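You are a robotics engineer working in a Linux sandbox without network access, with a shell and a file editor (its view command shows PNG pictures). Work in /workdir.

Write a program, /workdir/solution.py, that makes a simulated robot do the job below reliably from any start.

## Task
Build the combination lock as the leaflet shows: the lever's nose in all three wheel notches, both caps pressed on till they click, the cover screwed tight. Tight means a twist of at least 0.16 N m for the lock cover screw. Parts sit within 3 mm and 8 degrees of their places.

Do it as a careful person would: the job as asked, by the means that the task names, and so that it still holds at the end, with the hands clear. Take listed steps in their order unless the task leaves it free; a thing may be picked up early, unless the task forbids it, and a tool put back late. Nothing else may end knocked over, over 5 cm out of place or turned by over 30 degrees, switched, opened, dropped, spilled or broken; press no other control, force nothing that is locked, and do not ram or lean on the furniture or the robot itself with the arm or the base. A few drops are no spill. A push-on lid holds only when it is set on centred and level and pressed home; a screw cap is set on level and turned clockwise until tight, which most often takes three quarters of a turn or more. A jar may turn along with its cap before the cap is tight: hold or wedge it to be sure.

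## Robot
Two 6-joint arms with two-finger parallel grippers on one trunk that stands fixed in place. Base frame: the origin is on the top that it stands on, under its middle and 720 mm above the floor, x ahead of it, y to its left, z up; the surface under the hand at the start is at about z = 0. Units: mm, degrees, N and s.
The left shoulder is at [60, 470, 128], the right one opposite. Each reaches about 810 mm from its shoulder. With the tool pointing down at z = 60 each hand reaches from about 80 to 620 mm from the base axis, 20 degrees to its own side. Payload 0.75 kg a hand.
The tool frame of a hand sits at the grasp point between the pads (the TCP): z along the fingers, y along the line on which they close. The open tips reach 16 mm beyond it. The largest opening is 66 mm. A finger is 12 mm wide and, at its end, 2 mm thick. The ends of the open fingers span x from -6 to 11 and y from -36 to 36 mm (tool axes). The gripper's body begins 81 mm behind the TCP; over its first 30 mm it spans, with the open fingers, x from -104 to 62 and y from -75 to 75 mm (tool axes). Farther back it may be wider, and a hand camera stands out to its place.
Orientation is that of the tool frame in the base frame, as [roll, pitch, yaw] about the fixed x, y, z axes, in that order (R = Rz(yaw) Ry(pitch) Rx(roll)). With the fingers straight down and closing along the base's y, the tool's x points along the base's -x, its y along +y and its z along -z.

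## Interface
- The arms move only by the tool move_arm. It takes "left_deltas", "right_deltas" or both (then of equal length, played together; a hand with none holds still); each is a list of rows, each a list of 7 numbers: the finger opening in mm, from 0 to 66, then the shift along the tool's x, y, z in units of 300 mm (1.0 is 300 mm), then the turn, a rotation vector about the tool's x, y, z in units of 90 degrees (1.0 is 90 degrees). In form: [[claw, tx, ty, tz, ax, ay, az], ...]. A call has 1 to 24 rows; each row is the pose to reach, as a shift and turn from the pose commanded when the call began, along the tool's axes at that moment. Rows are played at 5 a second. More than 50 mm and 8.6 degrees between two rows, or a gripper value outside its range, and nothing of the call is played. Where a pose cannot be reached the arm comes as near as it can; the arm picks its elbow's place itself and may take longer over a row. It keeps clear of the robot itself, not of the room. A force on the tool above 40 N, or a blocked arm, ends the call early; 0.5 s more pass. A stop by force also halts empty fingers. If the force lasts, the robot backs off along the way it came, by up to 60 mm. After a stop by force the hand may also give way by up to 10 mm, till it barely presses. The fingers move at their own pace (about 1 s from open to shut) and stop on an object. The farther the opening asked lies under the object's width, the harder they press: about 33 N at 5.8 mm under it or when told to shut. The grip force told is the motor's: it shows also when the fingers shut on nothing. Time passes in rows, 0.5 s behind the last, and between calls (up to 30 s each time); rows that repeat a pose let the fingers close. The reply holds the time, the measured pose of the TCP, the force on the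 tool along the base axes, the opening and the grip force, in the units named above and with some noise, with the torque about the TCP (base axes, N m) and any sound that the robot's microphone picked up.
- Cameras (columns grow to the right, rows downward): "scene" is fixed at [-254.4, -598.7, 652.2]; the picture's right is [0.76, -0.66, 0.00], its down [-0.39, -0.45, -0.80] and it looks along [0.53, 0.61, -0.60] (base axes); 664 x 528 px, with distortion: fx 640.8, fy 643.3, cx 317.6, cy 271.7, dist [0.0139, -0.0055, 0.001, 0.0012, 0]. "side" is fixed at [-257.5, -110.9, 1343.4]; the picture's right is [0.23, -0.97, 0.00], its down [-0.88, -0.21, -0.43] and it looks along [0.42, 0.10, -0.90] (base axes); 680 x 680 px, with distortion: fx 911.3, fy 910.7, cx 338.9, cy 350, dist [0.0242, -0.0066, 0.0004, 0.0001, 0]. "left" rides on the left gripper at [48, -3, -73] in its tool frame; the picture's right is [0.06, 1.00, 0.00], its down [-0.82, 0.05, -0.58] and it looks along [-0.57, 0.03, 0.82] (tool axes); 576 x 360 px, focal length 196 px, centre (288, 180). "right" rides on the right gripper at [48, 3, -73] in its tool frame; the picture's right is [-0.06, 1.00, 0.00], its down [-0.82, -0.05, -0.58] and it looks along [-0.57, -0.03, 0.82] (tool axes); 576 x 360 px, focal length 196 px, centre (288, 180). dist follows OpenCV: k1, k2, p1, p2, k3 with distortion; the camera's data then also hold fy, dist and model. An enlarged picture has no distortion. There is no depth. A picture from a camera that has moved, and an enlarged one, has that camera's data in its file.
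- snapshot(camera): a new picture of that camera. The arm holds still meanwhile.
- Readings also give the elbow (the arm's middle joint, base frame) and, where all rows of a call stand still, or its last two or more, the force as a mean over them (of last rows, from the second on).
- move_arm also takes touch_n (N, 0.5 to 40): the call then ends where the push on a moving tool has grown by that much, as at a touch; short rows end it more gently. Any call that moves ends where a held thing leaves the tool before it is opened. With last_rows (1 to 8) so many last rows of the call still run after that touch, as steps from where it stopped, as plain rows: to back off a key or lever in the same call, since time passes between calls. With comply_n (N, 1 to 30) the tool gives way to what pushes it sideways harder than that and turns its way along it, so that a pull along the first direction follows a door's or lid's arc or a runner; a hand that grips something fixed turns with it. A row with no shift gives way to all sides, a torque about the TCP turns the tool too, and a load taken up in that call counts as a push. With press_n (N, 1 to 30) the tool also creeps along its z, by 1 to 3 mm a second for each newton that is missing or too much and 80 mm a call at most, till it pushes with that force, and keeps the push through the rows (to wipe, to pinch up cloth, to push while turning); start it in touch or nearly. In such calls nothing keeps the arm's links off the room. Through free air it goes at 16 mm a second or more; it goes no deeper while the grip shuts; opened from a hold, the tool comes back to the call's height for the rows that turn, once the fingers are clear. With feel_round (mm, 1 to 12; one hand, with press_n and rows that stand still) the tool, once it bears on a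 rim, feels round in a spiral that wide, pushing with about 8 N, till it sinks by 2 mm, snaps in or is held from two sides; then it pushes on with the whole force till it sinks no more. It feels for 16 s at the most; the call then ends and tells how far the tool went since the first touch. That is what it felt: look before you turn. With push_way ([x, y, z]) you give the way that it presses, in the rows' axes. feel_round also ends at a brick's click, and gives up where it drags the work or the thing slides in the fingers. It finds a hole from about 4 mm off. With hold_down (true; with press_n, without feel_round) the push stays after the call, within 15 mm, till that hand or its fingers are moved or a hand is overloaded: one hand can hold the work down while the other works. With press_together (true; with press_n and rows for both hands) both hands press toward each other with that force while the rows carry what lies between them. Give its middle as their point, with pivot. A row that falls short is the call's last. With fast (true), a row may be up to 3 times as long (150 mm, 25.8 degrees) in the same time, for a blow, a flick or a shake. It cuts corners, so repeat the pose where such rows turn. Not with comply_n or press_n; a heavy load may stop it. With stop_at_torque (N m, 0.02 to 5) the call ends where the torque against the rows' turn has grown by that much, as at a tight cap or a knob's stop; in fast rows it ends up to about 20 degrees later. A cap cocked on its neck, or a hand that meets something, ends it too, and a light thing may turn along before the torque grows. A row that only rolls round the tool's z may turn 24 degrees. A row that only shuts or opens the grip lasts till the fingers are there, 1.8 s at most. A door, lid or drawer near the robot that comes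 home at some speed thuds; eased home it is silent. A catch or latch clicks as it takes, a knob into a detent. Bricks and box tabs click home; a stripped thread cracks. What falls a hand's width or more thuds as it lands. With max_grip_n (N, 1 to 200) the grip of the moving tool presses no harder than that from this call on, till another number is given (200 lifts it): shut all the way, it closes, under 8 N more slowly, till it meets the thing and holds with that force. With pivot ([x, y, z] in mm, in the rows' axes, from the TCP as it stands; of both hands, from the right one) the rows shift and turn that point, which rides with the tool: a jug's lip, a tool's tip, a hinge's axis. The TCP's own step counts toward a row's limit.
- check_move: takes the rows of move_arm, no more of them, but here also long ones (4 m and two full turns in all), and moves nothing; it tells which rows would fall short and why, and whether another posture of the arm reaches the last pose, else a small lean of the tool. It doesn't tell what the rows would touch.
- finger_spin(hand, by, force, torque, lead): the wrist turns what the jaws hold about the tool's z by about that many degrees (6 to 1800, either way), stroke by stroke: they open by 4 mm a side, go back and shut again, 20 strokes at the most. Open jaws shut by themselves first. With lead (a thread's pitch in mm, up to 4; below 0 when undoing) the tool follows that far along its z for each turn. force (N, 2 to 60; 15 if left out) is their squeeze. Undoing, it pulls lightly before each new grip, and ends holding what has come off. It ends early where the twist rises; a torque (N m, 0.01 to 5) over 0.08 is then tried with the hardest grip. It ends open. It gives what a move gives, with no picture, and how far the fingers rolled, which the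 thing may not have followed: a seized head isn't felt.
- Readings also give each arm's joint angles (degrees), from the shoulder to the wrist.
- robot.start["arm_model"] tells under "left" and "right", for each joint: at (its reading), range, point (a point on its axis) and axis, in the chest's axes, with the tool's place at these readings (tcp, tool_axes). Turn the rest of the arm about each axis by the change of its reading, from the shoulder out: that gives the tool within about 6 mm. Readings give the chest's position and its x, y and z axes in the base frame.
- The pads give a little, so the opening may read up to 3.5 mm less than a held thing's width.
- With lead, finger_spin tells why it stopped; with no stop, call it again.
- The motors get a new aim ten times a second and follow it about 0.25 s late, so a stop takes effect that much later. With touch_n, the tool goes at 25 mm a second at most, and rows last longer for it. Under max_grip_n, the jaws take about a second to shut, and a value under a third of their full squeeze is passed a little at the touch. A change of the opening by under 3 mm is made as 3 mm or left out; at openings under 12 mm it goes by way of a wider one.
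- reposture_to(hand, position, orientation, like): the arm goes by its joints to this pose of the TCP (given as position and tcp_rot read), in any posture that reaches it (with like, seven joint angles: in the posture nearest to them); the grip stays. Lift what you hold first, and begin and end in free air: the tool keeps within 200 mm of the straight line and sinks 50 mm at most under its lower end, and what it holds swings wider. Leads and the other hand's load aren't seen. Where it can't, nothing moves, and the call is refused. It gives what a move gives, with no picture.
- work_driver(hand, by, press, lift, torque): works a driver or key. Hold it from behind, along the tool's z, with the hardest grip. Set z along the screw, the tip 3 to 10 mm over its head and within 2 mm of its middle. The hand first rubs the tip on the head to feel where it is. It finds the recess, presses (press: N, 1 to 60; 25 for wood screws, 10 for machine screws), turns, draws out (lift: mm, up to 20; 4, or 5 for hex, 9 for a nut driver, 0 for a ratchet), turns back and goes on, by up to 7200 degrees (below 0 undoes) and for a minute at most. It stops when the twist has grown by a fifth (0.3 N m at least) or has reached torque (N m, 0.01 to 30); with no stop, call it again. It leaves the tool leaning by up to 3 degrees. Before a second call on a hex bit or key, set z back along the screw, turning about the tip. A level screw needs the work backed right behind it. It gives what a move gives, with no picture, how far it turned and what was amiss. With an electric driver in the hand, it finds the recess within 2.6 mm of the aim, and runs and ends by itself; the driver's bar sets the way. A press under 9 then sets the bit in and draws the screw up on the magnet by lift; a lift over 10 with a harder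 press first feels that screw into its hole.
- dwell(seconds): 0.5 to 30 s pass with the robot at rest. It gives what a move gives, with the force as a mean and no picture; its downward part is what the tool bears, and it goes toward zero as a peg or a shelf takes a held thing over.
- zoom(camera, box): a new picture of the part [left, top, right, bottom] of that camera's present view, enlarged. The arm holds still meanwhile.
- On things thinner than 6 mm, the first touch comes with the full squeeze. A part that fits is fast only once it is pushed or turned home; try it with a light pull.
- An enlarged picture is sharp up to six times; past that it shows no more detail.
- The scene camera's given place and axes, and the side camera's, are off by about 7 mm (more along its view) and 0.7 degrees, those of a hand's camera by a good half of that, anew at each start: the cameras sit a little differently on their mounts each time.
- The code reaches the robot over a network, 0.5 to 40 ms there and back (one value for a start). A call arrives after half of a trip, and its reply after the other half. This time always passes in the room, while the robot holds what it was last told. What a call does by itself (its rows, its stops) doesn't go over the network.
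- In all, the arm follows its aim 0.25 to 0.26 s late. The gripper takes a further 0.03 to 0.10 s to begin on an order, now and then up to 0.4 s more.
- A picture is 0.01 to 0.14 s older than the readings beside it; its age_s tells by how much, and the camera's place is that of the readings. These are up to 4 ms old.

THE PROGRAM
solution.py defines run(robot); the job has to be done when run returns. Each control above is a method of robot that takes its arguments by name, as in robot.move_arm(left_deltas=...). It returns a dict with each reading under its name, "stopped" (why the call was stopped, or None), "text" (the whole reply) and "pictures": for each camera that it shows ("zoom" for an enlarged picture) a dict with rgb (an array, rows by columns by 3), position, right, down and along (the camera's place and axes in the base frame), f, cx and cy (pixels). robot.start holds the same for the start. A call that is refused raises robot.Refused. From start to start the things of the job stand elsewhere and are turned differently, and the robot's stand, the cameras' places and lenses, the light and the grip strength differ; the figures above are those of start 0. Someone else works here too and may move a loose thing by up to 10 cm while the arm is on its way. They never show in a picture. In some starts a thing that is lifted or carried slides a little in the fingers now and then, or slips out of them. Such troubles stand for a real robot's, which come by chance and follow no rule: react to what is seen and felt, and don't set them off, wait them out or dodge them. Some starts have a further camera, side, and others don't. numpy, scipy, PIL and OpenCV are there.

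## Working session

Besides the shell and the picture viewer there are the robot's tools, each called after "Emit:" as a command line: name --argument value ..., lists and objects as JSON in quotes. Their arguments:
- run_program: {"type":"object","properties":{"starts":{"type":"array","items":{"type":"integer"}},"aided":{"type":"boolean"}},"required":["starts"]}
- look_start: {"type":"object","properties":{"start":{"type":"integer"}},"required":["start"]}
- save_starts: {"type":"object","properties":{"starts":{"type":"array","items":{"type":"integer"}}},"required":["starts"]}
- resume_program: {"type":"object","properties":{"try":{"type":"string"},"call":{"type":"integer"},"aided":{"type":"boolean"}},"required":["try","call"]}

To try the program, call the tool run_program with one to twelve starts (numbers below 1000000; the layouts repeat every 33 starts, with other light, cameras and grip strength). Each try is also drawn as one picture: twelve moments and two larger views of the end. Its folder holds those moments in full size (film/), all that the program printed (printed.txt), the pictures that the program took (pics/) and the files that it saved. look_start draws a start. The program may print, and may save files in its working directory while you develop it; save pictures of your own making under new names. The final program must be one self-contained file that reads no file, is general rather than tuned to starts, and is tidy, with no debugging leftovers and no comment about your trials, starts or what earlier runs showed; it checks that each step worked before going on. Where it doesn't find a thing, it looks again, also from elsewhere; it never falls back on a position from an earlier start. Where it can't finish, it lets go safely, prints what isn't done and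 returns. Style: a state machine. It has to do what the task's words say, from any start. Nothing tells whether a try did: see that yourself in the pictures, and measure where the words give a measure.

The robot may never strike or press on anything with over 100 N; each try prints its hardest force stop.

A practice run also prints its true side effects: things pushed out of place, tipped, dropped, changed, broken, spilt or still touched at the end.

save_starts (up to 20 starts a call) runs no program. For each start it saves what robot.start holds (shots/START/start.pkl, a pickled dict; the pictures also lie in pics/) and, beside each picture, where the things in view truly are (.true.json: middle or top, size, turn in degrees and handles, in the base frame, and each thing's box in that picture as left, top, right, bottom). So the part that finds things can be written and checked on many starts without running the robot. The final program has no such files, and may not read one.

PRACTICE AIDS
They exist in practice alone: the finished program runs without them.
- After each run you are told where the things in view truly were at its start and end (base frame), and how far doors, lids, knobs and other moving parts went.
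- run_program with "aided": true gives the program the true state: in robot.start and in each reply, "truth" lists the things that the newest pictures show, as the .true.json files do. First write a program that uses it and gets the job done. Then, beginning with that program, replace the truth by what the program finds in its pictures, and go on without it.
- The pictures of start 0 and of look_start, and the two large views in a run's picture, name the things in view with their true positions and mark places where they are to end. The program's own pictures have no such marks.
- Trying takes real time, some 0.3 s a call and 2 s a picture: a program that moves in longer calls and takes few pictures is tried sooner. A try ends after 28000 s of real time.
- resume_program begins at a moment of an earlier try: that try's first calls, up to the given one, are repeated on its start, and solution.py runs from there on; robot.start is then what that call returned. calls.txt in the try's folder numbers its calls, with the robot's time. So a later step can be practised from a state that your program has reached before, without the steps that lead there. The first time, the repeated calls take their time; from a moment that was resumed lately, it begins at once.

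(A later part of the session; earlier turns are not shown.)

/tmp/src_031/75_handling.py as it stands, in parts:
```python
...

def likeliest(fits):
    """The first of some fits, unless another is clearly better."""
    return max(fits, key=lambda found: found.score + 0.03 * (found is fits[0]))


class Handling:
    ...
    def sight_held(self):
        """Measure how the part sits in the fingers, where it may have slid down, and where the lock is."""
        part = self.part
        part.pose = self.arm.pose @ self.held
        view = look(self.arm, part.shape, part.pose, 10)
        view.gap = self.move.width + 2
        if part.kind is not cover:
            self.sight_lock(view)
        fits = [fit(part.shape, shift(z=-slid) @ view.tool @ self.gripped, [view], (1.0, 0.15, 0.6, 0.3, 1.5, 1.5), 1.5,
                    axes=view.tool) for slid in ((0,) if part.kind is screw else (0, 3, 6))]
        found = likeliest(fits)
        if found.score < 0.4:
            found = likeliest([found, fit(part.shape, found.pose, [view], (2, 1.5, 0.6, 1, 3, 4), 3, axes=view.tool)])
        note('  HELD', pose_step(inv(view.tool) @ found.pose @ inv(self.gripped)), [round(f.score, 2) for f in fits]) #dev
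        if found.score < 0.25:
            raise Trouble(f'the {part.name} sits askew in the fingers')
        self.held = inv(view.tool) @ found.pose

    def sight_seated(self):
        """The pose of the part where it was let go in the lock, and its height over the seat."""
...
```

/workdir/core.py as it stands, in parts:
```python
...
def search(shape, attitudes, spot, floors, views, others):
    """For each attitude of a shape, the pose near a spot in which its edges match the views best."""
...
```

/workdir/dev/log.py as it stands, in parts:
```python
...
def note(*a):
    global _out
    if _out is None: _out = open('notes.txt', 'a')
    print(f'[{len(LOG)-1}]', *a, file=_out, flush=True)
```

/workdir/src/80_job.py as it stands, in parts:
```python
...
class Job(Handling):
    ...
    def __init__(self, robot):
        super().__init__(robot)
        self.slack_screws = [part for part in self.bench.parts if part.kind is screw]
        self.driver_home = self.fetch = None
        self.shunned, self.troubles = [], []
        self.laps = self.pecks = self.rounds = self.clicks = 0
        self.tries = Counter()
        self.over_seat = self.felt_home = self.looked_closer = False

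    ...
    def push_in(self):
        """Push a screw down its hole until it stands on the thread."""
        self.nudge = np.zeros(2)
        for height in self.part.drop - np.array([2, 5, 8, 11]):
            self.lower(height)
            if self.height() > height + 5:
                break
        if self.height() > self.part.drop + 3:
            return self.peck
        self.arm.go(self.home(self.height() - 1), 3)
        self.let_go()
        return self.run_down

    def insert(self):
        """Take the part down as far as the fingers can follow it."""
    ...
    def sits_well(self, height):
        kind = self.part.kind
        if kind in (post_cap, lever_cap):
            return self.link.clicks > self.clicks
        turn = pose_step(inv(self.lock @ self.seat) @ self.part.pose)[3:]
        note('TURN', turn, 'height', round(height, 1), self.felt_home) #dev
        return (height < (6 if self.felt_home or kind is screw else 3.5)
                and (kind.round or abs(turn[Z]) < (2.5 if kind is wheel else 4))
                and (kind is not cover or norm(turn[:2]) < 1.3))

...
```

```bash
cd /workdir; for d in runs/029_start* runs/030_start5 runs/031_start*; do awk -v d=$(basename $d) '/SEATED/{s=$0} /TURN/{ if ($(NF-1)>2.0 || $(NF-1)<-2.5) print d, s, "H", $(NF-1), $NF}' $d/notes.txt; done | grep -v "screw" | cut -c1-170; echo; for d in runs/029_start* runs/031_start*; do echo -n "$(basename $d): "; awk '/== align/{p=$4" "$5} /PECK/{c[p]++} END{for(k in c) printf "%s=%d; ", k, c[k]; print ""}' $d/notes.txt; done
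```

```text
029_start10 [440] SEATED lever [-0.03 -0.    2.1   0.31 -0.65 -0.49] [0.66, 0.67, 0.64] H 2.2 True
029_start11 [301] SEATED lever [ 0.14  0.37  2.36 -0.3  -0.12 -0.5 ] [0.63, 0.61, 0.6] H 2.4 True
029_start11 [406] SEATED cover [-0.1   0.75  2.7   0.14  0.25  0.02] [0.71, 0.71, 0.71] H 2.7 False
029_start16 [296] SEATED lever [ 0.22 -0.37  2.14  0.97 -0.94  0.11] [0.63, 0.63, 0.6] H 2.3 True
029_start16 [410] SEATED cover [ 0.66  0.64  2.36 -0.17 -0.21  0.01] [0.68, 0.69, 0.55] H 2.4 True
029_start19 [445] SEATED cover [ 0.66  0.39  2.45 -0.02  0.14 -0.04] [0.69, 0.69, 0.68] H 2.5 True
029_start3 [306] SEATED lever [ 0.05  0.34  2.35 -0.25 -0.04 -0.77] [0.64, 0.64, 0.62] H 2.4 True
029_start3 [428] SEATED cover [ 0.01  0.82  2.43  0.12  0.27 -0.17] [0.69, 0.7, 0.69] H 2.4 False
029_start5 [449] SEATED lever [-0.23 -0.17  2.34  0.7  -2.51 -0.15] [0.54, 0.57, 0.42] H 2.7 True
029_start5 [559] SEATED cover [-0.83  0.31  2.15 -0.4   0.15 -0.25] [0.67, 0.67, 0.67] H 2.1 True
029_start6 [237] SEATED spacer 3 [-0.71  0.25  2.15  0.19 -0.84 -0.01] [0.75, 0.74, 0.69] H 2.2 False
029_start9 [448] SEATED cover [-0.65  0.24  2.13 -0.28 -0.02  0.14] [0.66, 0.66, 0.66] H 2.1 False
031_start23 [340] SEATED lever [ 0.46 -0.62  3.15  0.07 -2.46  0.23] [0.58, 0.64, 0.6] H 3.5 True
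031_start23 [638] SEATED cover [ 0.09 -0.2   2.12  0.25 -0.09  0.02] [0.71, 0.71, 0.71] H 2.1 True
031_start27 [428] SEATED cover [ 0.86  0.61  2.54 -0.23 -0.23  0.09] [0.71, 0.71, 0.71] H 2.5 False
031_start28 [295] SEATED bolt [-0.71  0.24  2.16 -0.18  0.63  0.07] [0.71, 0.71, 0.69] H 2.2 True
031_start28 [319] SEATED lever [-0.33  0.32  6.71 -0.39 -2.43  0.37] [0.55, 0.65, 0.67] H 7.1 True
031_start29 [332] SEATED lever [ 0.27 -0.28  1.86  0.93 -1.51  0.2 ] [0.61, 0.62, 0.55] H 2.1 True
031_start29 [420] SEATED cover [ 0.28  0.32  2.39 -0.11 -0.09  0.05] [0.66, 0.66, 0.56] H 2.4 False
031_start30 [356] SEATED lever [ 0.9   0.18  2.63 -0.37 -1.56 -0.59] [0.61, 0.64, 0.62] H 2.9 True
031_start30 [566] SEATED cover [ 0.18  0.64  2.37  0.15 -0.09 -0.15] [0.69, 0.7, 0.7] H 2.4 True
031_start31 [430] SEATED lever [ 0.32 -0.17  3.72 -0.02 -1.67 -0.22] [0.62, 0.65, 0.65] H 4.0 True
031_start31 [529] SEATED cover [ 0.16  0.69  2.3  -0.07 -0.18  0.1 ] [0.74, 0.74, 0.74] H 2.3 True

029_start10: lever call=1; spacer 1=1; lever cap=2; 
029_start11: 
029_start16: 
029_start19: 
029_start3: 
029_start4: post cap=1; lever call=2; screw 1=2; cover call=1; lever cap=1; 
029_start5: post cap=1; plunger call=1; screw 2=7; 
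029_start6: post cap=1; lever call=2; 
029_start7: lever cap=1; 
029_start9: post cap=1; spacer 1=2; 
031_start23: 
031_start24: post cap=1; 
031_start25: post cap=2; copper wheel=1; 
031_start26: 
031_start27: spacer 2=2; spacer 3=2; 
031_start28: lever call=9; spacer 1=1; lever cap=7; 
031_start29: 
031_start30: 
031_start31: screw 1=3; lever cap=1; 
031_start32: 
```

```bash
cd /workdir; for d in runs/029_start* runs/031_start*; do echo -n "$(basename $d): "; grep -h "SEATED bolt" $d/notes.txt | tail -1 | cut -d' ' -f4- | tr '\n' ' '; grep -h " BOLT \[" $d/notes.txt | grep -v fit | cut -d' ' -f2- | tr '\n' ' '; grep -h "PLAN \(bolt\|lever\)" $d/notes.txt | grep final | awk '{printf "%s ", ($4=="cap")?$5:$4}'; echo; done | cut -c1-220
```

```text
029_start10: [-0.68 -0.4   1.29  0.37  0.59 -0.03] [0.7, 0.7, 0.7] BOLT [-0.73 -0.23  0.01 -0.    0.   -0.21] left right right 
029_start11: [-0.34 -0.07  1.32  0.05  0.57 -0.07] [0.72, 0.72, 0.72] BOLT [-0.34 -0.36  0.01  0.    0.    0.14] right right right 
029_start16: [-0.68 -0.28  1.73  0.05  0.55  0.02] [0.66, 0.66, 0.62] BOLT [-0.81 -0.32  0.01  0.    0.    0.06] left left left 
029_start19: [-0.8   0.06  1.39  0.36  0.88  0.11] [0.67, 0.67, 0.67] BOLT [-0.71  0.37  0.01 -0.    0.   -0.15] right right left 
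029_start3: [-0.08 -0.03  1.7  -0.01  0.48  1.97] [0.74, 0.74, 0.72] BOLT [-0.26 -0.17  0.01  0.    0.    1.75] right right right 
029_start4: [-0.88  0.13  1.49 -0.    0.65  0.25] [0.69, 0.69, 0.67] BOLT [-0.95  0.47  0.01 -0.    0.   -0.08] right right right 
029_start5: [ 0.07 -0.16  1.68  0.42  0.56  0.2 ] [0.64, 0.65, 0.65] BOLT [ 0.01  0.07  0.01  0.    0.   -0.28] right right right 
029_start6: [-0.37  0.2   1.52 -0.12  0.81 -0.46] [0.7, 0.7, 0.7] BOLT [-0.3  -0.08  0.01  0.    0.   -0.08] left right left 
029_start7: [-0.14 -0.36  1.77 -0.04  0.44 -0.35] [0.68, 0.69, 0.68] BOLT [-0.25 -0.16  0.01 -0.    0.   -0.6 ] left left right 
029_start9: [-0.08  0.71  1.03 -0.38  0.8  -0.06] [0.67, 0.67, 0.56] BOLT [0.05 0.54 0.01 0.   0.   0.15] right right right 
031_start23: [-0.29  0.26  1.57 -0.12  0.62 -0.23] [0.74, 0.74, 0.74] BOLT [-0.26 -0.04  0.01  0.    0.    0.08] left left left 
031_start24: [-0.58  0.11  1.41 -0.06  0.59 -0.42] [0.73, 0.73, 0.73] BOLT [-0.54 -0.18  0.01  0.    0.   -0.19] left right left right 
031_start25: [-0.88 -0.11  1.86  0.38  0.8  -0.01] [0.68, 0.67, 0.65] BOLT [-0.91 -0.36  0.01  0.    0.    0.2 ] right right left left 
031_start26: 
031_start27: [-0.35 -0.55  1.3   0.14  0.63  0.26] [0.68, 0.69, 0.69] BOLT [-0.36 -0.28  0.01 -0.    0.   -0.01] right right left 
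031_start28: [-0.71  0.24  2.16 -0.18  0.63  0.07] [0.71, 0.71, 0.69] BOLT [-0.73  0.61  0.01 -0.    0.   -0.44] right left right right left 
031_start29: [-0.42 -0.05  1.31 -0.02  0.66 -0.14] [0.73, 0.73, 0.72] BOLT [-0.39 -0.34  0.01  0.    0.    0.06] left left left 
031_start30: [-0.22  0.01  1.26 -0.    0.61 -0.11] [0.72, 0.72, 0.72] BOLT [-0.22  0.28  0.01 -0.    0.   -0.28] left left right 
031_start31: [-0.41 -0.2   1.23  0.08  0.58 -0.46] [0.71, 0.72, 0.71] BOLT [-0.44  0.06  0.01 -0.    0.   -0.6 ] left left right 
031_start32: [-0.79  0.48  1.8  -0.06  0.5   0.26] [0.74, 0.73, 0.7] BOLT [-0.97  0.41  0.01  0.    0.    0.16] right right left left 
```

```bash
cd /workdir; cat > /tmp/s1.py <<'EOF'
import re, glob, numpy as np, collections
H = collections.defaultdict(list)
for d in glob.glob('runs/029_start*')+glob.glob('runs/031_start*'):
    for l in open(d+'/notes.txt'):
        m = re.search(r'SEATED (.*?) \[(.*?)\] \[(.*?)\]', l)
        if m:
            v = np.array(m[2].split(), float); H[m[1]].append(np.r_[v, max(map(float, m[3].split(',')))])
np.set_printoptions(precision=2, suppress=True, linewidth=150)
for k, v in H.items():
    v = np.array(v); print(f'{k:13s}', len(v), 'med', np.median(v,0), 'z range', v[:,2].min(), v[:,2].max(), 'minscore', v[:,6].min())
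EOF
python3 /tmp/s1.py
```

```text
brass wheel   20 med [-0.17 -0.02  0.2  -0.01  0.03 -0.39  0.82] z range 0.01 0.37 minscore 0.79
spacer 1      20 med [-0.32 -0.08  0.79  0.12 -0.69  0.    0.73] z range 0.36 1.2 minscore 0.7
steel wheel   19 med [-0.1   0.3   0.45 -0.08  0.14 -0.12  0.83] z range 0.13 0.68 minscore 0.79
spacer 2      19 med [-0.07  0.07  0.94 -0.04 -0.93  0.    0.75] z range 0.34 1.27 minscore 0.7
copper wheel  19 med [ 0.02 -0.05  0.16  0.03  0.33 -0.06  0.73] z range -0.28 0.88 minscore 0.67
spacer 3      19 med [-0.42 -0.02  1.2   0.13 -0.88  0.    0.79] z range 0.77 2.15 minscore 0.75
drive disc    19 med [-0.28  0.12  1.15  0.16 -0.14  0.    0.67] z range 0.65 1.42 minscore 0.64
post cap      19 med [-0.25  0.11  1.24 -0.01  0.01  0.    0.59] z range 0.95 1.85 minscore 0.54
bolt          19 med [-0.41 -0.03  1.49  0.    0.61 -0.03  0.7 ] z range 1.03 2.16 minscore 0.65
lever         21 med [ 0.05  0.    1.86 -0.02 -1.16 -0.19  0.63] z range -0.08 6.71 minscore 0.51
lever cap     19 med [-0.13 -0.11  1.73  0.07  0.34  0.    0.56] z range 0.39 2.21 minscore 0.52
spring        18 med [ 0.05  0.12  1.09 -0.04 -0.45  0.    0.86] z range -1.44 1.8 minscore 0.84
plunger       18 med [-0.02 -0.13  1.   -0.07  0.01  0.    0.72] z range 0.46 1.61 minscore 0.65
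cover         18 med [ 0.17  0.35  2.14 -0.15  0.04  0.01  0.69] z range 1.55 2.7 minscore 0.58
screw 1       36 med [ 0.03  0.05  3.82 -0.06 -0.07  0.    0.74] z range -2.49 7.33 minscore 0.45
screw 2       44 med [-0.27  0.08  3.2  -0.09 -0.59  0.    0.69] z range -2.48 8.67 minscore 0.26
```

```bash
cd /workdir; cat > /tmp/e3.py <<'EOF'
import sys; sys.path.insert(0,'/workdir')
from dev.ed import sub
sub('src/75_handling.py',
('''def likeliest(fits):
    """The first of some fits, unless another is clearly better."""
    return max(fits, key=lambda found: found.score + 0.03 * (found is fits[0]))
''','''def likeliest(fits, lead=0.03):
    """The first of some fits, unless another is clearly better."""
    return max(fits, key=lambda found: found.score + lead * (found is fits[0]))
'''),
("""        self.nudge = np.zeros(2)

    @property
    def arm""", """        self.nudge = np.zeros(2)
        self.felt_home = False              # whether the fingers took it all the way down

    @property
    def arm"""),
("""        found = likeliest(fits)
        note('SEATED'""", """        found = likeliest(fits, 0.2 if self.felt_home else 0.03)
        note('SEATED'"""))
sub('src/80_job.py',
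("self.over_seat = self.felt_home = self.looked_closer = False", "self.over_seat = self.looked_closer = False"),
("kind is screw else 3.5)", "kind is screw else 4)"))
EOF
python3 /tmp/e3.py; python3 build.py dev/log.py dev/h.py
df -h /workdir | tail -1; du -sh runs
```

```text
2329 lines
/dev/vda        252G  5.4G   76G   7% /
3.2G	runs
```

Emit:
run_program --starts '[45,46,47,48,50,51,54,59,61,36]'

```text
start 45: the program ran to its end; ended at 1311 s after 660 calls; force stops 0; side effects: none; picture: runs/032_start45/film.png
truly, at the start (base frame, mm): brass lock wheel middle [319.0, 416.0, 21.0], turned -55.0 degrees; wheel spacer middle [399.0, 429.0, 20.0], turned -90.0 degrees; steel lock wheel middle [234.0, 326.0, 21.0], turned -150.0 degrees; wheel spacer middle [399.0, 371.0, 20.0], turned -90.0 degrees; copper lock wheel middle [234.0, 416.0, 21.0], turned -20.0 degrees; wheel spacer middle [399.0, 313.0, 20.0], turned -90.0 degrees; drive disc middle [319.0, 326.0, 21.0], turned -90.0 degrees; lock bolt middle [116.0, 62.0, 18.0], turned -22.0 degrees; lock lever middle [297.0, -127.0, 22.0], turned -167.0 degrees; relock spring middle [496.0, -194.0, 8.0], turned 124.0 degrees; relock plunger middle [346.0, -29.0, 21.0], turned 76.0 degrees; lock cover middle [444.0, 118.0, 39.0], turned -116.0 degrees; post cap middle [141.0, -69.0, 6.0], turned -156.0 degrees; lever cap middle [289.0, -92.0, 16.0], turned -23.0 degrees; lock cover screw middle [328.0, -247.0, 4.0], turned -56.0 degrees; lock cover screw middle [503.0, 12.0, 4.0], turned 31.0 degrees
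truly, at the end (base frame, mm): brass lock wheel middle [278.0, 123.0, 37.0], turned -90.0 degrees; wheel spacer middle [278.0, 122.0, 41.0], turned -165.0 degrees; steel lock wheel middle [278.0, 122.0, 45.0], turned -90.0 degrees; wheel spacer middle [278.0, 122.0, 50.0], turned -135.0 degrees; copper lock wheel middle [278.0, 122.0, 54.0], turned -91.0 degrees; wheel spacer middle [278.0, 122.0, 59.0], turned -121.0 degrees; drive disc middle [278.0, 122.0, 64.0], turned -135.0 degrees; lock bolt middle [278.0, 54.0, 47.0], turned -91.0 degrees; relock spring middle [309.0, 86.0, 37.0], turned -87.0 degrees; relock plunger middle [309.0, 86.0, 56.0], turned -29.0 degrees; lock cover middle [278.0, 100.0, 62.0], turned -89.0 degrees; post cap middle [278.0, 122.0, 74.0], turned 114.0 degrees; lock cover screw middle [310.0, 156.0, 81.0], turned -58.0 degrees; lock cover screw middle [247.0, 46.0, 81.0], turned -139.0 degrees; lamp hood middle [425.0, -395.0, 50.0], turned -90.0 degrees; colour slide middle [295.0, -365.0, 37.0], turned -90.0 degrees
The lock is built.

start 46: the program ran to its end; ended at 1499 s after 768 calls; force stops 0; side effects: none; picture: runs/032_start46/film.png
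truly, at the start (base frame, mm): brass lock wheel middle [233.0, 338.0, 21.0], turned -26.0 degrees; wheel spacer middle [298.0, 387.0, 20.0], turned -61.0 degrees; steel lock wheel middle [202.0, 218.0, 21.0], turned -121.0 degrees; wheel spacer middle [325.0, 336.0, 20.0], turned -61.0 degrees; copper lock wheel middle [159.0, 297.0, 21.0], turned 9.0 degrees; wheel spacer middle [353.0, 285.0, 20.0], turned -61.0 degrees; drive disc middle [277.0, 259.0, 21.0], turned -61.0 degrees; lock bolt middle [131.0, -233.0, 18.0], turned 120.0 degrees; lock lever middle [107.0, -14.0, 12.0], turned 15.0 degrees; relock spring middle [170.0, -1.0, 8.0], turned 68.0 degrees; relock plunger middle [367.0, -155.0, 21.0], turned 106.0 degrees; lock cover middle [455.0, 92.0, 39.0], turned 88.0 degrees; post cap middle [136.0, 62.0, 6.0], turned 92.0 degrees; lever cap middle [378.0, -40.0, 6.0], turned -28.0 degrees; lock cover screw middle [157.0, -149.0, 4.0], turned 58.0 degrees; lock cover screw middle [320.0, -163.0, 14.0], turned 68.0 degrees
truly, at the end (base frame, mm): brass lock wheel middle [278.0, 72.0, 37.0], turned -91.0 degrees; wheel spacer middle [278.0, 72.0, 59.0], turned -121.0 degrees; steel lock wheel middle [278.0, 73.0, 45.0], turned -90.0 degrees; wheel spacer middle [278.0, 72.0, 50.0], turned -106.0 degrees; copper lock wheel middle [278.0, 73.0, 54.0], turned -90.0 degrees; wheel spacer middle [278.0, 72.0, 41.0], turned -108.0 degrees; drive disc middle [278.0, 72.0, 64.0], turned -90.0 degrees; lock bolt middle [278.0, 4.0, 47.0], turned -91.0 degrees; lock lever middle [278.0, 34.0, 46.0], turned -89.0 degrees; relock spring middle [309.0, 37.0, 37.0], turned 128.0 degrees; relock plunger middle [309.0, 36.0, 56.0], turned -107.0 degrees; lock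 cover middle [278.0, 49.0, 62.0], turned -90.0 degrees; post cap middle [278.0, 72.0, 74.0], turned 105.0 degrees; lever cap middle [278.0, 26.0, 64.0], turned 167.0 degrees; lock cover screw middle [310.0, 106.0, 81.0], turned -50.0 degrees; lock cover screw middle [247.0, -4.0, 81.0], turned -96.0 degrees
The lock is built.

start 47: the program ran to its end; ended at 1166 s after 624 calls; force stops 0; side effects: none; picture: runs/032_start47/film.png
truly, at the start (base frame, mm): brass lock wheel middle [224.0, 347.0, 21.0], turned -33.0 degrees; wheel spacer middle [294.0, 389.0, 20.0], turned -68.0 degrees; steel lock wheel middle [180.0, 232.0, 21.0], turned -128.0 degrees; wheel spacer middle [316.0, 335.0, 20.0], turned -68.0 degrees; copper lock wheel middle [146.0, 315.0, 21.0], turned 2.0 degrees; wheel spacer middle [337.0, 281.0, 20.0], turned -68.0 degrees; drive disc middle [258.0, 263.0, 21.0], turned -68.0 degrees; lock bolt middle [237.0, -212.0, 28.0], turned -99.0 degrees; lock lever middle [368.0, -124.0, 22.0], turned 54.0 degrees; relock spring middle [164.0, -3.0, 8.0], turned -6.0 degrees; relock plunger middle [125.0, 53.0, 11.0], turned 89.0 degrees; lock cover middle [445.0, 146.0, 39.0], turned -92.0 degrees; post cap middle [306.0, -305.0, 6.0], turned 83.0 degrees; lever cap middle [372.0, -291.0, 6.0], turned -40.0 degrees; lock cover screw middle [462.0, -20.0, 4.0], turned 101.0 degrees; lock cover screw middle [75.0, -19.0, 4.0], turned -174.0 degrees
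truly, at the end (base frame, mm): brass lock wheel middle [278.0, 72.0, 37.0], turned -90.0 degrees; wheel spacer middle [278.0, 72.0, 59.0], turned -112.0 degrees; steel lock wheel middle [278.0, 72.0, 45.0], turned -90.0 degrees; wheel spacer middle [278.0, 72.0, 41.0], turned -114.0 degrees; copper lock wheel middle [277.0, 72.0, 54.0], turned -90.0 degrees; wheel spacer middle [278.0, 72.0, 50.0], turned -100.0 degrees; drive disc middle [278.0, 72.0, 64.0], turned -82.0 degrees; lock bolt middle [278.0, 5.0, 47.0], turned -91.0 degrees; lock lever middle [279.0, 35.0, 46.0], turned -90.0 degrees; relock spring middle [309.0, 35.0, 37.0], turned 55.0 degrees; relock plunger middle [309.0, 36.0, 56.0], turned 149.0 degrees; lock cover middle [277.0, 51.0, 62.0], turned -90.0 degrees; post cap middle [278.0, 72.0, 74.0], turned -82.0 degrees; lever cap middle [278.0, 27.0, 64.0], turned 170.0 degrees; lock cover screw middle [247.0, -4.0, 81.0], turned -78.0 degrees; lock cover screw middle [310.0, 106.0, 81.0], turned 143.0 degrees
The lock is built.

start 48: the program ran to its end; ended at 1282 s after 682 calls; force stops 0; side effects: none; picture: runs/032_start48/film.png
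truly, at the start (base frame, mm): brass lock wheel middle [351.0, 333.0, 21.0], turned -51.0 degrees; wheel spacer middle [430.0, 352.0, 20.0], turned -86.0 degrees; steel lock wheel middle [274.0, 237.0, 21.0], turned -146.0 degrees; wheel spacer middle [434.0, 295.0, 20.0], turned -86.0 degrees; copper lock wheel middle [266.0, 327.0, 21.0], turned -16.0 degrees; wheel spacer middle [439.0, 237.0, 20.0], turned -86.0 degrees; drive disc middle [358.0, 243.0, 21.0], turned -86.0 degrees; lock bolt middle [91.0, 85.0, 18.0], turned 39.0 degrees; lock lever middle [476.0, -67.0, 12.0], turned 32.0 degrees; relock spring middle [374.0, -67.0, 8.0], turned 5.0 degrees; relock plunger middle [241.0, -138.0, 21.0], turned 75.0 degrees; lock cover middle [450.0, 49.0, 39.0], turned 76.0 degrees; post cap middle [139.0, -161.0, 6.0], turned 104.0 degrees; lever cap middle [249.0, -196.0, 16.0], turned 150.0 degrees; lock cover screw middle [338.0, -160.0, 14.0], turned -15.0 degrees; lock cover screw middle [104.0, -3.0, 4.0], turned 159.0 degrees
truly, at the end (base frame, mm): brass lock wheel middle [278.0, 72.0, 37.0], turned -92.0 degrees; wheel spacer middle [278.0, 72.0, 41.0], turned -149.0 degrees; steel lock wheel middle [278.0, 72.0, 45.0], turned -91.0 degrees; wheel spacer middle [278.0, 72.0, 50.0], turned -104.0 degrees; copper lock wheel middle [278.0, 72.0, 54.0], turned -91.0 degrees; wheel spacer middle [278.0, 72.0, 59.0], turned -90.0 degrees; drive disc middle [278.0, 72.0, 64.0], turned -132.0 degrees; lock bolt middle [278.0, 5.0, 47.0], turned -90.0 degrees; lock lever middle [278.0, 35.0, 46.0], turned -91.0 degrees; relock spring middle [309.0, 36.0, 37.0], turned -27.0 degrees; relock plunger middle [309.0, 36.0, 56.0], turned -137.0 degrees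; lock cover middle [278.0, 49.0, 62.0], turned -90.0 degrees; post cap middle [278.0, 72.0, 74.0], turned -61.0 degrees; lever cap middle [278.0, 27.0, 64.0], turned 58.0 degrees; lock cover screw middle [247.0, -4.0, 81.0], turned -141.0 degrees; lock cover screw middle [310.0, 106.0, 81.0], turned -35.0 degrees
The lock is built.

start 50: the program ran to its end; ended at 1462 s after 742 calls; force stops 0; side effects: none; picture: runs/032_start50/film.png
truly, at the start (base frame, mm): brass lock wheel middle [264.0, 342.0, 21.0], turned -37.0 degrees; wheel spacer middle [336.0, 379.0, 20.0], turned -72.0 degrees; steel lock wheel middle [211.0, 230.0, 21.0], turned -132.0 degrees; wheel spacer middle [354.0, 324.0, 20.0], turned -72.0 degrees; copper lock wheel middle [183.0, 315.0, 21.0], turned -2.0 degrees; wheel spacer middle [372.0, 268.0, 20.0], turned -72.0 degrees; drive disc middle [292.0, 256.0, 21.0], turned -72.0 degrees; lock bolt middle [163.0, 113.0, 18.0], turned -10.0 degrees; lock lever middle [115.0, -194.0, 12.0], turned -112.0 degrees; relock spring middle [478.0, -41.0, 8.0], turned 94.0 degrees; relock plunger middle [131.0, -45.0, 11.0], turned -78.0 degrees; lock cover middle [418.0, 68.0, 39.0], turned -77.0 degrees; post cap middle [352.0, -139.0, 16.0], turned 95.0 degrees; lever cap middle [74.0, -109.0, 6.0], turned 117.0 degrees; lock cover screw middle [228.0, -284.0, 4.0], turned -31.0 degrees; lock cover screw middle [289.0, -116.0, 14.0], turned 151.0 degrees
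truly, at the end (base frame, mm): brass lock wheel middle [278.0, 72.0, 37.0], turned -90.0 degrees; wheel spacer middle [278.0, 72.0, 50.0], turned -117.0 degrees; steel lock wheel middle [278.0, 72.0, 45.0], turned -90.0 degrees; wheel spacer middle [278.0, 72.0, 59.0], turned -105.0 degrees; copper lock wheel middle [278.0, 72.0, 54.0], turned -90.0 degrees; wheel spacer middle [278.0, 72.0, 41.0], turned -119.0 degrees; drive disc middle [278.0, 72.0, 64.0], turned -87.0 degrees; lock bolt middle [278.0, 4.0, 47.0], turned -89.0 degrees; lock lever middle [277.0, 35.0, 46.0], turned -89.0 degrees; relock spring middle [309.0, 36.0, 37.0], turned -132.0 degrees; relock plunger middle [309.0, 35.0, 56.0], turned 57.0 degrees; lock cover middle [278.0, 51.0, 62.0], turned -90.0 degrees; post cap middle [278.0, 72.0, 74.0], turned -43.0 degrees; lever cap middle [277.0, 26.0, 64.0], turned -152.0 degrees; lock cover screw middle [247.0, -4.0, 81.0], turned 36.0 degrees; lock cover screw middle [310.0, 106.0, 81.0], turned 166.0 degrees
The lock is built.

start 51: the program ran to its end; ended at 1202 s after 629 calls; force stops 0; side effects: none; picture: runs/032_start51/film.png
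truly, at the start (base frame, mm): brass lock wheel middle [302.0, 318.0, 21.0], turned -40.0 degrees; wheel spacer middle [376.0, 352.0, 20.0], turned -75.0 degrees; steel lock wheel middle [244.0, 209.0, 21.0], turned -135.0 degrees; wheel spacer middle [391.0, 296.0, 20.0], turned -75.0 degrees; copper lock wheel middle [220.0, 296.0, 21.0], turned -5.0 degrees; wheel spacer middle [406.0, 240.0, 20.0], turned -75.0 degrees; drive disc middle [326.0, 231.0, 21.0], turned -75.0 degrees; lock bolt middle [148.0, -67.0, 18.0], turned 49.0 degrees; lock lever middle [169.0, -310.0, 12.0], turned -44.0 degrees; relock spring middle [167.0, -192.0, 8.0], turned -55.0 degrees; relock plunger middle [122.0, -246.0, 11.0], turned -136.0 degrees; lock cover middle [441.0, 78.0, 39.0], turned -11.0 degrees; post cap middle [467.0, -43.0, 6.0], turned -28.0 degrees; lever cap middle [158.0, 56.0, 6.0], turned -91.0 degrees; lock cover screw middle [363.0, -140.0, 14.0], turned 135.0 degrees; lock cover screw middle [237.0, -74.0, 4.0], turned -90.0 degrees
truly, at the end (base frame, mm): brass lock wheel middle [278.0, 72.0, 37.0], turned -90.0 degrees; wheel spacer middle [278.0, 72.0, 41.0], turned -113.0 degrees; steel lock wheel middle [278.0, 72.0, 45.0], turned -90.0 degrees; wheel spacer middle [278.0, 72.0, 59.0], turned -106.0 degrees; copper lock wheel middle [278.0, 72.0, 54.0], turned -89.0 degrees; wheel spacer middle [278.0, 72.0, 50.0], turned -104.0 degrees; drive disc middle [278.0, 72.0, 64.0], turned -106.0 degrees; lock bolt middle [278.0, 5.0, 47.0], turned -92.0 degrees; lock lever middle [279.0, 35.0, 46.0], turned -90.0 degrees; relock spring middle [309.0, 36.0, 37.0], turned -161.0 degrees; relock plunger middle [309.0, 36.0, 56.0], turned -3.0 degrees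; lock cover middle [278.0, 51.0, 62.0], turned -90.0 degrees; post cap middle [278.0, 72.0, 74.0], turned -13.0 degrees; lever cap middle [279.0, 26.0, 64.0], turned -76.0 degrees; lock cover screw middle [310.0, 106.0, 81.0], turned 159.0 degrees; lock cover screw middle [247.0, -4.0, 81.0], turned -88.0 degrees
The lock is built.

start 54: the program ran to its end; ended at 1278 s after 660 calls; force stops 0; side effects: none; picture: runs/032_start54/film.png
truly, at the start (base frame, mm): brass lock wheel middle [365.0, 369.0, 21.0], turned -82.0 degrees; wheel spacer middle [442.0, 344.0, 20.0], turned -117.0 degrees; steel lock wheel middle [248.0, 329.0, 21.0], turned -177.0 degrees; wheel spacer middle [415.0, 292.0, 20.0], turned -117.0 degrees; copper lock wheel middle [289.0, 409.0, 21.0], turned -47.0 degrees; wheel spacer middle [388.0, 241.0, 20.0], turned -117.0 degrees; drive disc middle [323.0, 289.0, 21.0], turned -117.0 degrees; lock bolt middle [138.0, -29.0, 18.0], turned 0.0 degrees; lock lever middle [80.0, -122.0, 12.0], turned 79.0 degrees; relock spring middle [97.0, -233.0, 8.0], turned -122.0 degrees; relock plunger middle [297.0, -304.0, 11.0], turned 179.0 degrees; lock cover middle [440.0, 81.0, 39.0], turned 76.0 degrees; post cap middle [504.0, -221.0, 6.0], turned -112.0 degrees; lever cap middle [264.0, -141.0, 16.0], turned -23.0 degrees; lock cover screw middle [177.0, -136.0, 4.0], turned 19.0 degrees; lock cover screw middle [341.0, -61.0, 4.0], turned 148.0 degrees
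truly, at the end (base frame, mm): brass lock wheel middle [278.0, 72.0, 37.0], turned -91.0 degrees; wheel spacer middle [278.0, 73.0, 59.0], turned -112.0 degrees; steel lock wheel middle [278.0, 73.0, 45.0], turned -90.0 degrees; wheel spacer middle [278.0, 72.0, 41.0], turned -150.0 degrees; copper lock wheel middle [278.0, 73.0, 54.0], turned -89.0 degrees; wheel spacer middle [278.0, 72.0, 50.0], turned -160.0 degrees; drive disc middle [278.0, 72.0, 64.0], turned -159.0 degrees; lock bolt middle [278.0, 4.0, 47.0], turned -90.0 degrees; lock lever middle [278.0, 34.0, 46.0], turned -90.0 degrees; relock spring middle [309.0, 37.0, 37.0], turned 134.0 degrees; relock plunger middle [309.0, 37.0, 56.0], turned 74.0 degrees; lock cover middle [279.0, 51.0, 62.0], turned -90.0 degrees; post cap middle [278.0, 72.0, 74.0], turned -17.0 degrees; lever cap middle [278.0, 26.0, 64.0], turned -126.0 degrees; lock cover screw middle [310.0, 106.0, 81.0], turned -141.0 degrees; lock cover screw middle [247.0, -4.0, 81.0], turned -35.0 degrees
The lock is built.

start 59: the program ran to its end; ended at 1064 s after 567 calls; force stops 0; side effects: none; picture: runs/032_start59/film.png
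truly, at the start (base frame, mm): brass lock wheel middle [378.0, 461.0, 21.0], turned -53.0 degrees; wheel spacer middle [457.0, 476.0, 20.0], turned -88.0 degrees; steel lock wheel middle [296.0, 368.0, 21.0], turned -148.0 degrees; wheel spacer middle [459.0, 418.0, 20.0], turned -88.0 degrees; copper lock wheel middle [292.0, 458.0, 21.0], turned -18.0 degrees; wheel spacer middle [461.0, 360.0, 20.0], turned -88.0 degrees; drive disc middle [381.0, 371.0, 21.0], turned -88.0 degrees; lock bolt middle [243.0, -30.0, 28.0], turned -89.0 degrees; lock lever middle [83.0, 91.0, 12.0], turned -5.0 degrees; relock spring middle [197.0, -25.0, 8.0], turned 158.0 degrees; relock plunger middle [133.0, -158.0, 11.0], turned -35.0 degrees; lock cover middle [442.0, 164.0, 39.0], turned -64.0 degrees; post cap middle [246.0, -134.0, 16.0], turned 38.0 degrees; lever cap middle [231.0, -88.0, 16.0], turned 105.0 degrees; lock cover screw middle [92.0, -8.0, 4.0], turned -141.0 degrees; lock cover screw middle [165.0, 164.0, 4.0], turned -79.0 degrees
truly, at the end (base frame, mm): brass lock wheel middle [278.0, 172.0, 37.0], turned -90.0 degrees; wheel spacer middle [278.0, 172.0, 41.0], turned -161.0 degrees; steel lock wheel middle [278.0, 173.0, 45.0], turned -89.0 degrees; wheel spacer middle [278.0, 172.0, 50.0], turned -164.0 degrees; copper lock wheel middle [278.0, 173.0, 54.0], turned -90.0 degrees; wheel spacer middle [278.0, 173.0, 59.0], turned -76.0 degrees; drive disc middle [278.0, 172.0, 64.0], turned -134.0 degrees; lock bolt middle [278.0, 105.0, 47.0], turned -91.0 degrees; lock lever middle [279.0, 135.0, 46.0], turned -89.0 degrees; relock spring middle [309.0, 136.0, 37.0], turned 172.0 degrees; relock plunger middle [308.0, 136.0, 56.0], turned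 -110.0 degrees; lock cover middle [277.0, 151.0, 62.0], turned -90.0 degrees; post cap middle [278.0, 172.0, 74.0], turned 172.0 degrees; lever cap middle [278.0, 127.0, 64.0], turned -105.0 degrees; lock cover screw middle [310.0, 206.0, 81.0], turned -164.0 degrees; lock cover screw middle [247.0, 96.0, 81.0], turned 161.0 degrees
The lock is built.

start 61: the program ran to its end; ended at 1806 s after 915 calls; force stops 0; side effects: none; picture: runs/032_start61/film.png
truly, at the start (base frame, mm): brass lock wheel middle [371.0, 351.0, 21.0], turned -46.0 degrees; wheel spacer middle [448.0, 376.0, 20.0], turned -81.0 degrees; steel lock wheel middle [302.0, 248.0, 21.0], turned -141.0 degrees; wheel spacer middle [457.0, 319.0, 20.0], turned -81.0 degrees; copper lock wheel middle [287.0, 337.0, 21.0], turned -11.0 degrees; wheel spacer middle [467.0, 262.0, 20.0], turned -81.0 degrees; drive disc middle [386.0, 262.0, 21.0], turned -81.0 degrees; lock bolt middle [77.0, -68.0, 18.0], turned -139.0 degrees; lock lever middle [95.0, 20.0, 12.0], turned -129.0 degrees; relock spring middle [456.0, 155.0, 8.0], turned 79.0 degrees; relock plunger middle [431.0, -43.0, 11.0], turned -6.0 degrees; lock cover middle [420.0, 64.0, 39.0], turned -90.0 degrees; post cap middle [165.0, -170.0, 6.0], turned -46.0 degrees; lever cap middle [170.0, 19.0, 6.0], turned -171.0 degrees; lock cover screw middle [201.0, -244.0, 4.0], turned 81.0 degrees; lock cover screw middle [395.0, -308.0, 4.0], turned 95.0 degrees
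truly, at the end (base frame, mm): brass lock wheel middle [278.0, 72.0, 37.0], turned -90.0 degrees; wheel spacer middle [278.0, 72.0, 59.0], turned -129.0 degrees; steel lock wheel middle [278.0, 72.0, 45.0], turned -90.0 degrees; wheel spacer middle [278.0, 72.0, 50.0], turned -158.0 degrees; copper lock wheel middle [278.0, 72.0, 54.0], turned -90.0 degrees; wheel spacer middle [278.0, 72.0, 41.0], turned -83.0 degrees; drive disc middle [278.0, 72.0, 64.0], turned -123.0 degrees; lock bolt middle [278.0, 5.0, 47.0], turned -89.0 degrees; lock lever middle [277.0, 35.0, 46.0], turned -90.0 degrees; relock spring middle [309.0, 36.0, 37.0], turned -14.0 degrees; lock cover middle [279.0, 51.0, 62.0], turned -90.0 degrees; post cap middle [278.0, 72.0, 74.0], turned 165.0 degrees; lever cap middle [277.0, 27.0, 64.0], turned -155.0 degrees; lock cover screw middle [310.0, 106.0, 81.0], turned -43.0 degrees; lamp hood middle [425.0, -445.0, 50.0], turned -90.0 degrees; lamp mirror middle [295.0, -384.0, 37.0], turned -90.0 degrees
The lock is built.

start 36: the program ran to its end; ended at 1434 s after 751 calls; force stops 0; side effects: none; picture: runs/032_start36/film.png
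truly, at the start (base frame, mm): brass lock wheel middle [372.0, 366.0, 21.0], turned -48.0 degrees; wheel spacer middle [450.0, 388.0, 20.0], turned -83.0 degrees; steel lock wheel middle [299.0, 266.0, 21.0], turned -143.0 degrees; wheel spacer middle [457.0, 331.0, 20.0], turned -83.0 degrees; copper lock wheel middle [287.0, 355.0, 21.0], turned -13.0 degrees; wheel spacer middle [464.0, 273.0, 20.0], turned -83.0 degrees; drive disc middle [383.0, 276.0, 21.0], turned -83.0 degrees; lock bolt middle [500.0, -217.0, 18.0], turned 144.0 degrees; lock lever middle [268.0, -260.0, 22.0], turned -71.0 degrees; relock spring middle [389.0, -146.0, 6.0], turned 90.0 degrees; relock plunger middle [502.0, -74.0, 11.0], turned 180.0 degrees; lock cover middle [437.0, 114.0, 39.0], turned 152.0 degrees; post cap middle [103.0, -64.0, 6.0], turned 91.0 degrees; lever cap middle [133.0, -176.0, 6.0], turned 14.0 degrees; lock cover screw middle [386.0, -29.0, 4.0], turned 41.0 degrees; lock cover screw middle [104.0, -9.0, 4.0], turned 131.0 degrees
truly, at the end (base frame, mm): brass lock wheel middle [278.0, 73.0, 37.0], turned -91.0 degrees; wheel spacer middle [278.0, 72.0, 50.0], turned -128.0 degrees; steel lock wheel middle [278.0, 73.0, 45.0], turned -90.0 degrees; wheel spacer middle [278.0, 72.0, 59.0], turned -160.0 degrees; copper lock wheel middle [278.0, 72.0, 54.0], turned -89.0 degrees; wheel spacer middle [278.0, 72.0, 41.0], turned -98.0 degrees; drive disc middle [278.0, 72.0, 64.0], turned -111.0 degrees; lock bolt middle [278.0, 5.0, 47.0], turned -91.0 degrees; lock lever middle [278.0, 35.0, 46.0], turned -88.0 degrees; relock spring middle [309.0, 36.0, 37.0], turned 135.0 degrees; relock plunger middle [309.0, 36.0, 56.0], turned -150.0 degrees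; lock cover middle [279.0, 49.0, 62.0], turned -90.0 degrees; post cap middle [278.0, 72.0, 74.0], turned 32.0 degrees; lever cap middle [278.0, 27.0, 64.0], turned 105.0 degrees; lock cover screw middle [310.0, 106.0, 81.0], turned -47.0 degrees; lock cover screw middle [247.0, -4.0, 81.0], turned -28.0 degrees
The lock is built.
```

```bash
cd /workdir; for d in runs/032_start*; do echo "=== $d"; grep -hE "TROUBLE|>> |CLOSER|TIGHTEN|WATCHDOG" $d/notes.txt | grep -v "torque grew" | grep -vE ">> move_arm stops so far: [0-9]+$" | cut -c1-170; awk '/== align/{p=$4" "$5} /PECK/{c[p]++} END{for(k in c) printf "%s=%d; ", k, c[k]; print ""}' $d/notes.txt; done
```

```text
=== runs/032_start36
[257]   >> move_arm heard: snap
[349]   >> move_arm heard: snap
[515] CLOSER screw 1 [102.  -7.] 3 0.55 [101.53 -10.97   4.58  62.29  56.65 -79.73]
plunger call=6; bolt call=1; lever cap=1; 
=== runs/032_start45
[247]   >> move_arm heard: snap
[322]   >> move_arm heard: snap
[595] TIGHTEN False [ 0.99  1.85 -2.14] turned -270.97408873206774 None
[610] TIGHTEN False [ 0.7   3.5  -8.47] turned -270.12162726565117 None

=== runs/032_start46
[215] CLOSER spacer 3 [299. 385.] 3 0.69 [294.89 387.3   17.62   0.    -0.    -0.  ]
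[263]   >> move_arm heard: snap
[343]   >> move_arm heard: snap
[382] CLOSER plunger [ 365. -157.] 3 0.19 [ 371.61 -156.6    15.1  -142.66  -23.86   88.61]
[388] CLOSER plunger [ 363. -157.] 3 0.18 [ 371.81 -155.87   14.71  145.23  -22.37  -87.88]
[388] TROUBLE look_closer Trouble('the plunger is not to be seen')
plunger call=1; bolt call=1; brass wheel=1; 
=== runs/032_start47
[262]   >> move_arm heard: snap
[338]   >> move_arm heard: snap
[489]   >> move_arm stopped in row 15 (right hand): the held thing left the tool; the commanded pose is now the measured one
[550]   >> move_arm stopped in row 14 (left hand): the held thing left the tool; the commanded pose is now the measured one
post cap=1; 
=== runs/032_start48
[275]   >> move_arm heard: snap
[386]   >> move_arm heard: snap
post cap=1; lever call=4; 
=== runs/032_start50
[250] CLOSER post cap [ 346. -142.] 3 0.0 False
[257] CLOSER post cap [ 345. -141.] 3 0.0 False
[257] TROUBLE look_closer Trouble('the post cap is not to be seen')
[370]   >> move_arm heard: snap
[431]   >> move_arm heard: snap
[605] CLOSER screw 2 [90. 89.] 3 0.55 [ 92.15  91.45   5.26 -40.62  68.09  52.  ]

=== runs/032_start51
[256]   >> move_arm heard: snap
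[314]   >> move_arm heard: snap
cover call=2; 
=== runs/032_start54
[273]   >> move_arm heard: snap
[340]   >> move_arm heard: snap
post cap=3; screw 1=1; 
=== runs/032_start59
[246]   >> move_arm heard: snap
[309]   >> move_arm heard: snap
[430]   >> move_arm stopped in row 14 (left hand): the held thing left the tool; the commanded pose is now the measured one

=== runs/032_start61
[278]   >> move_arm heard: snap
[341]   >> move_arm heard: snap
[381] CLOSER plunger [432. -40.] 3 0.21 [451.09 -33.57  16.59 138.15 -18.6  -77.97]
[388] CLOSER plunger [432. -40.] 3 0.17 [451.55 -36.42  17.02 138.28 -18.76 -79.22]
[388] TROUBLE look_closer Trouble('the plunger is not to be seen')
[727] TIGHTEN False [-0.24 -1.4   1.25] turned -271.06059213467347 None
[779] TROUBLE hand_back Trouble('the second hand did not get hold of the screwdriver')
post cap=2; plunger call=1; 
```

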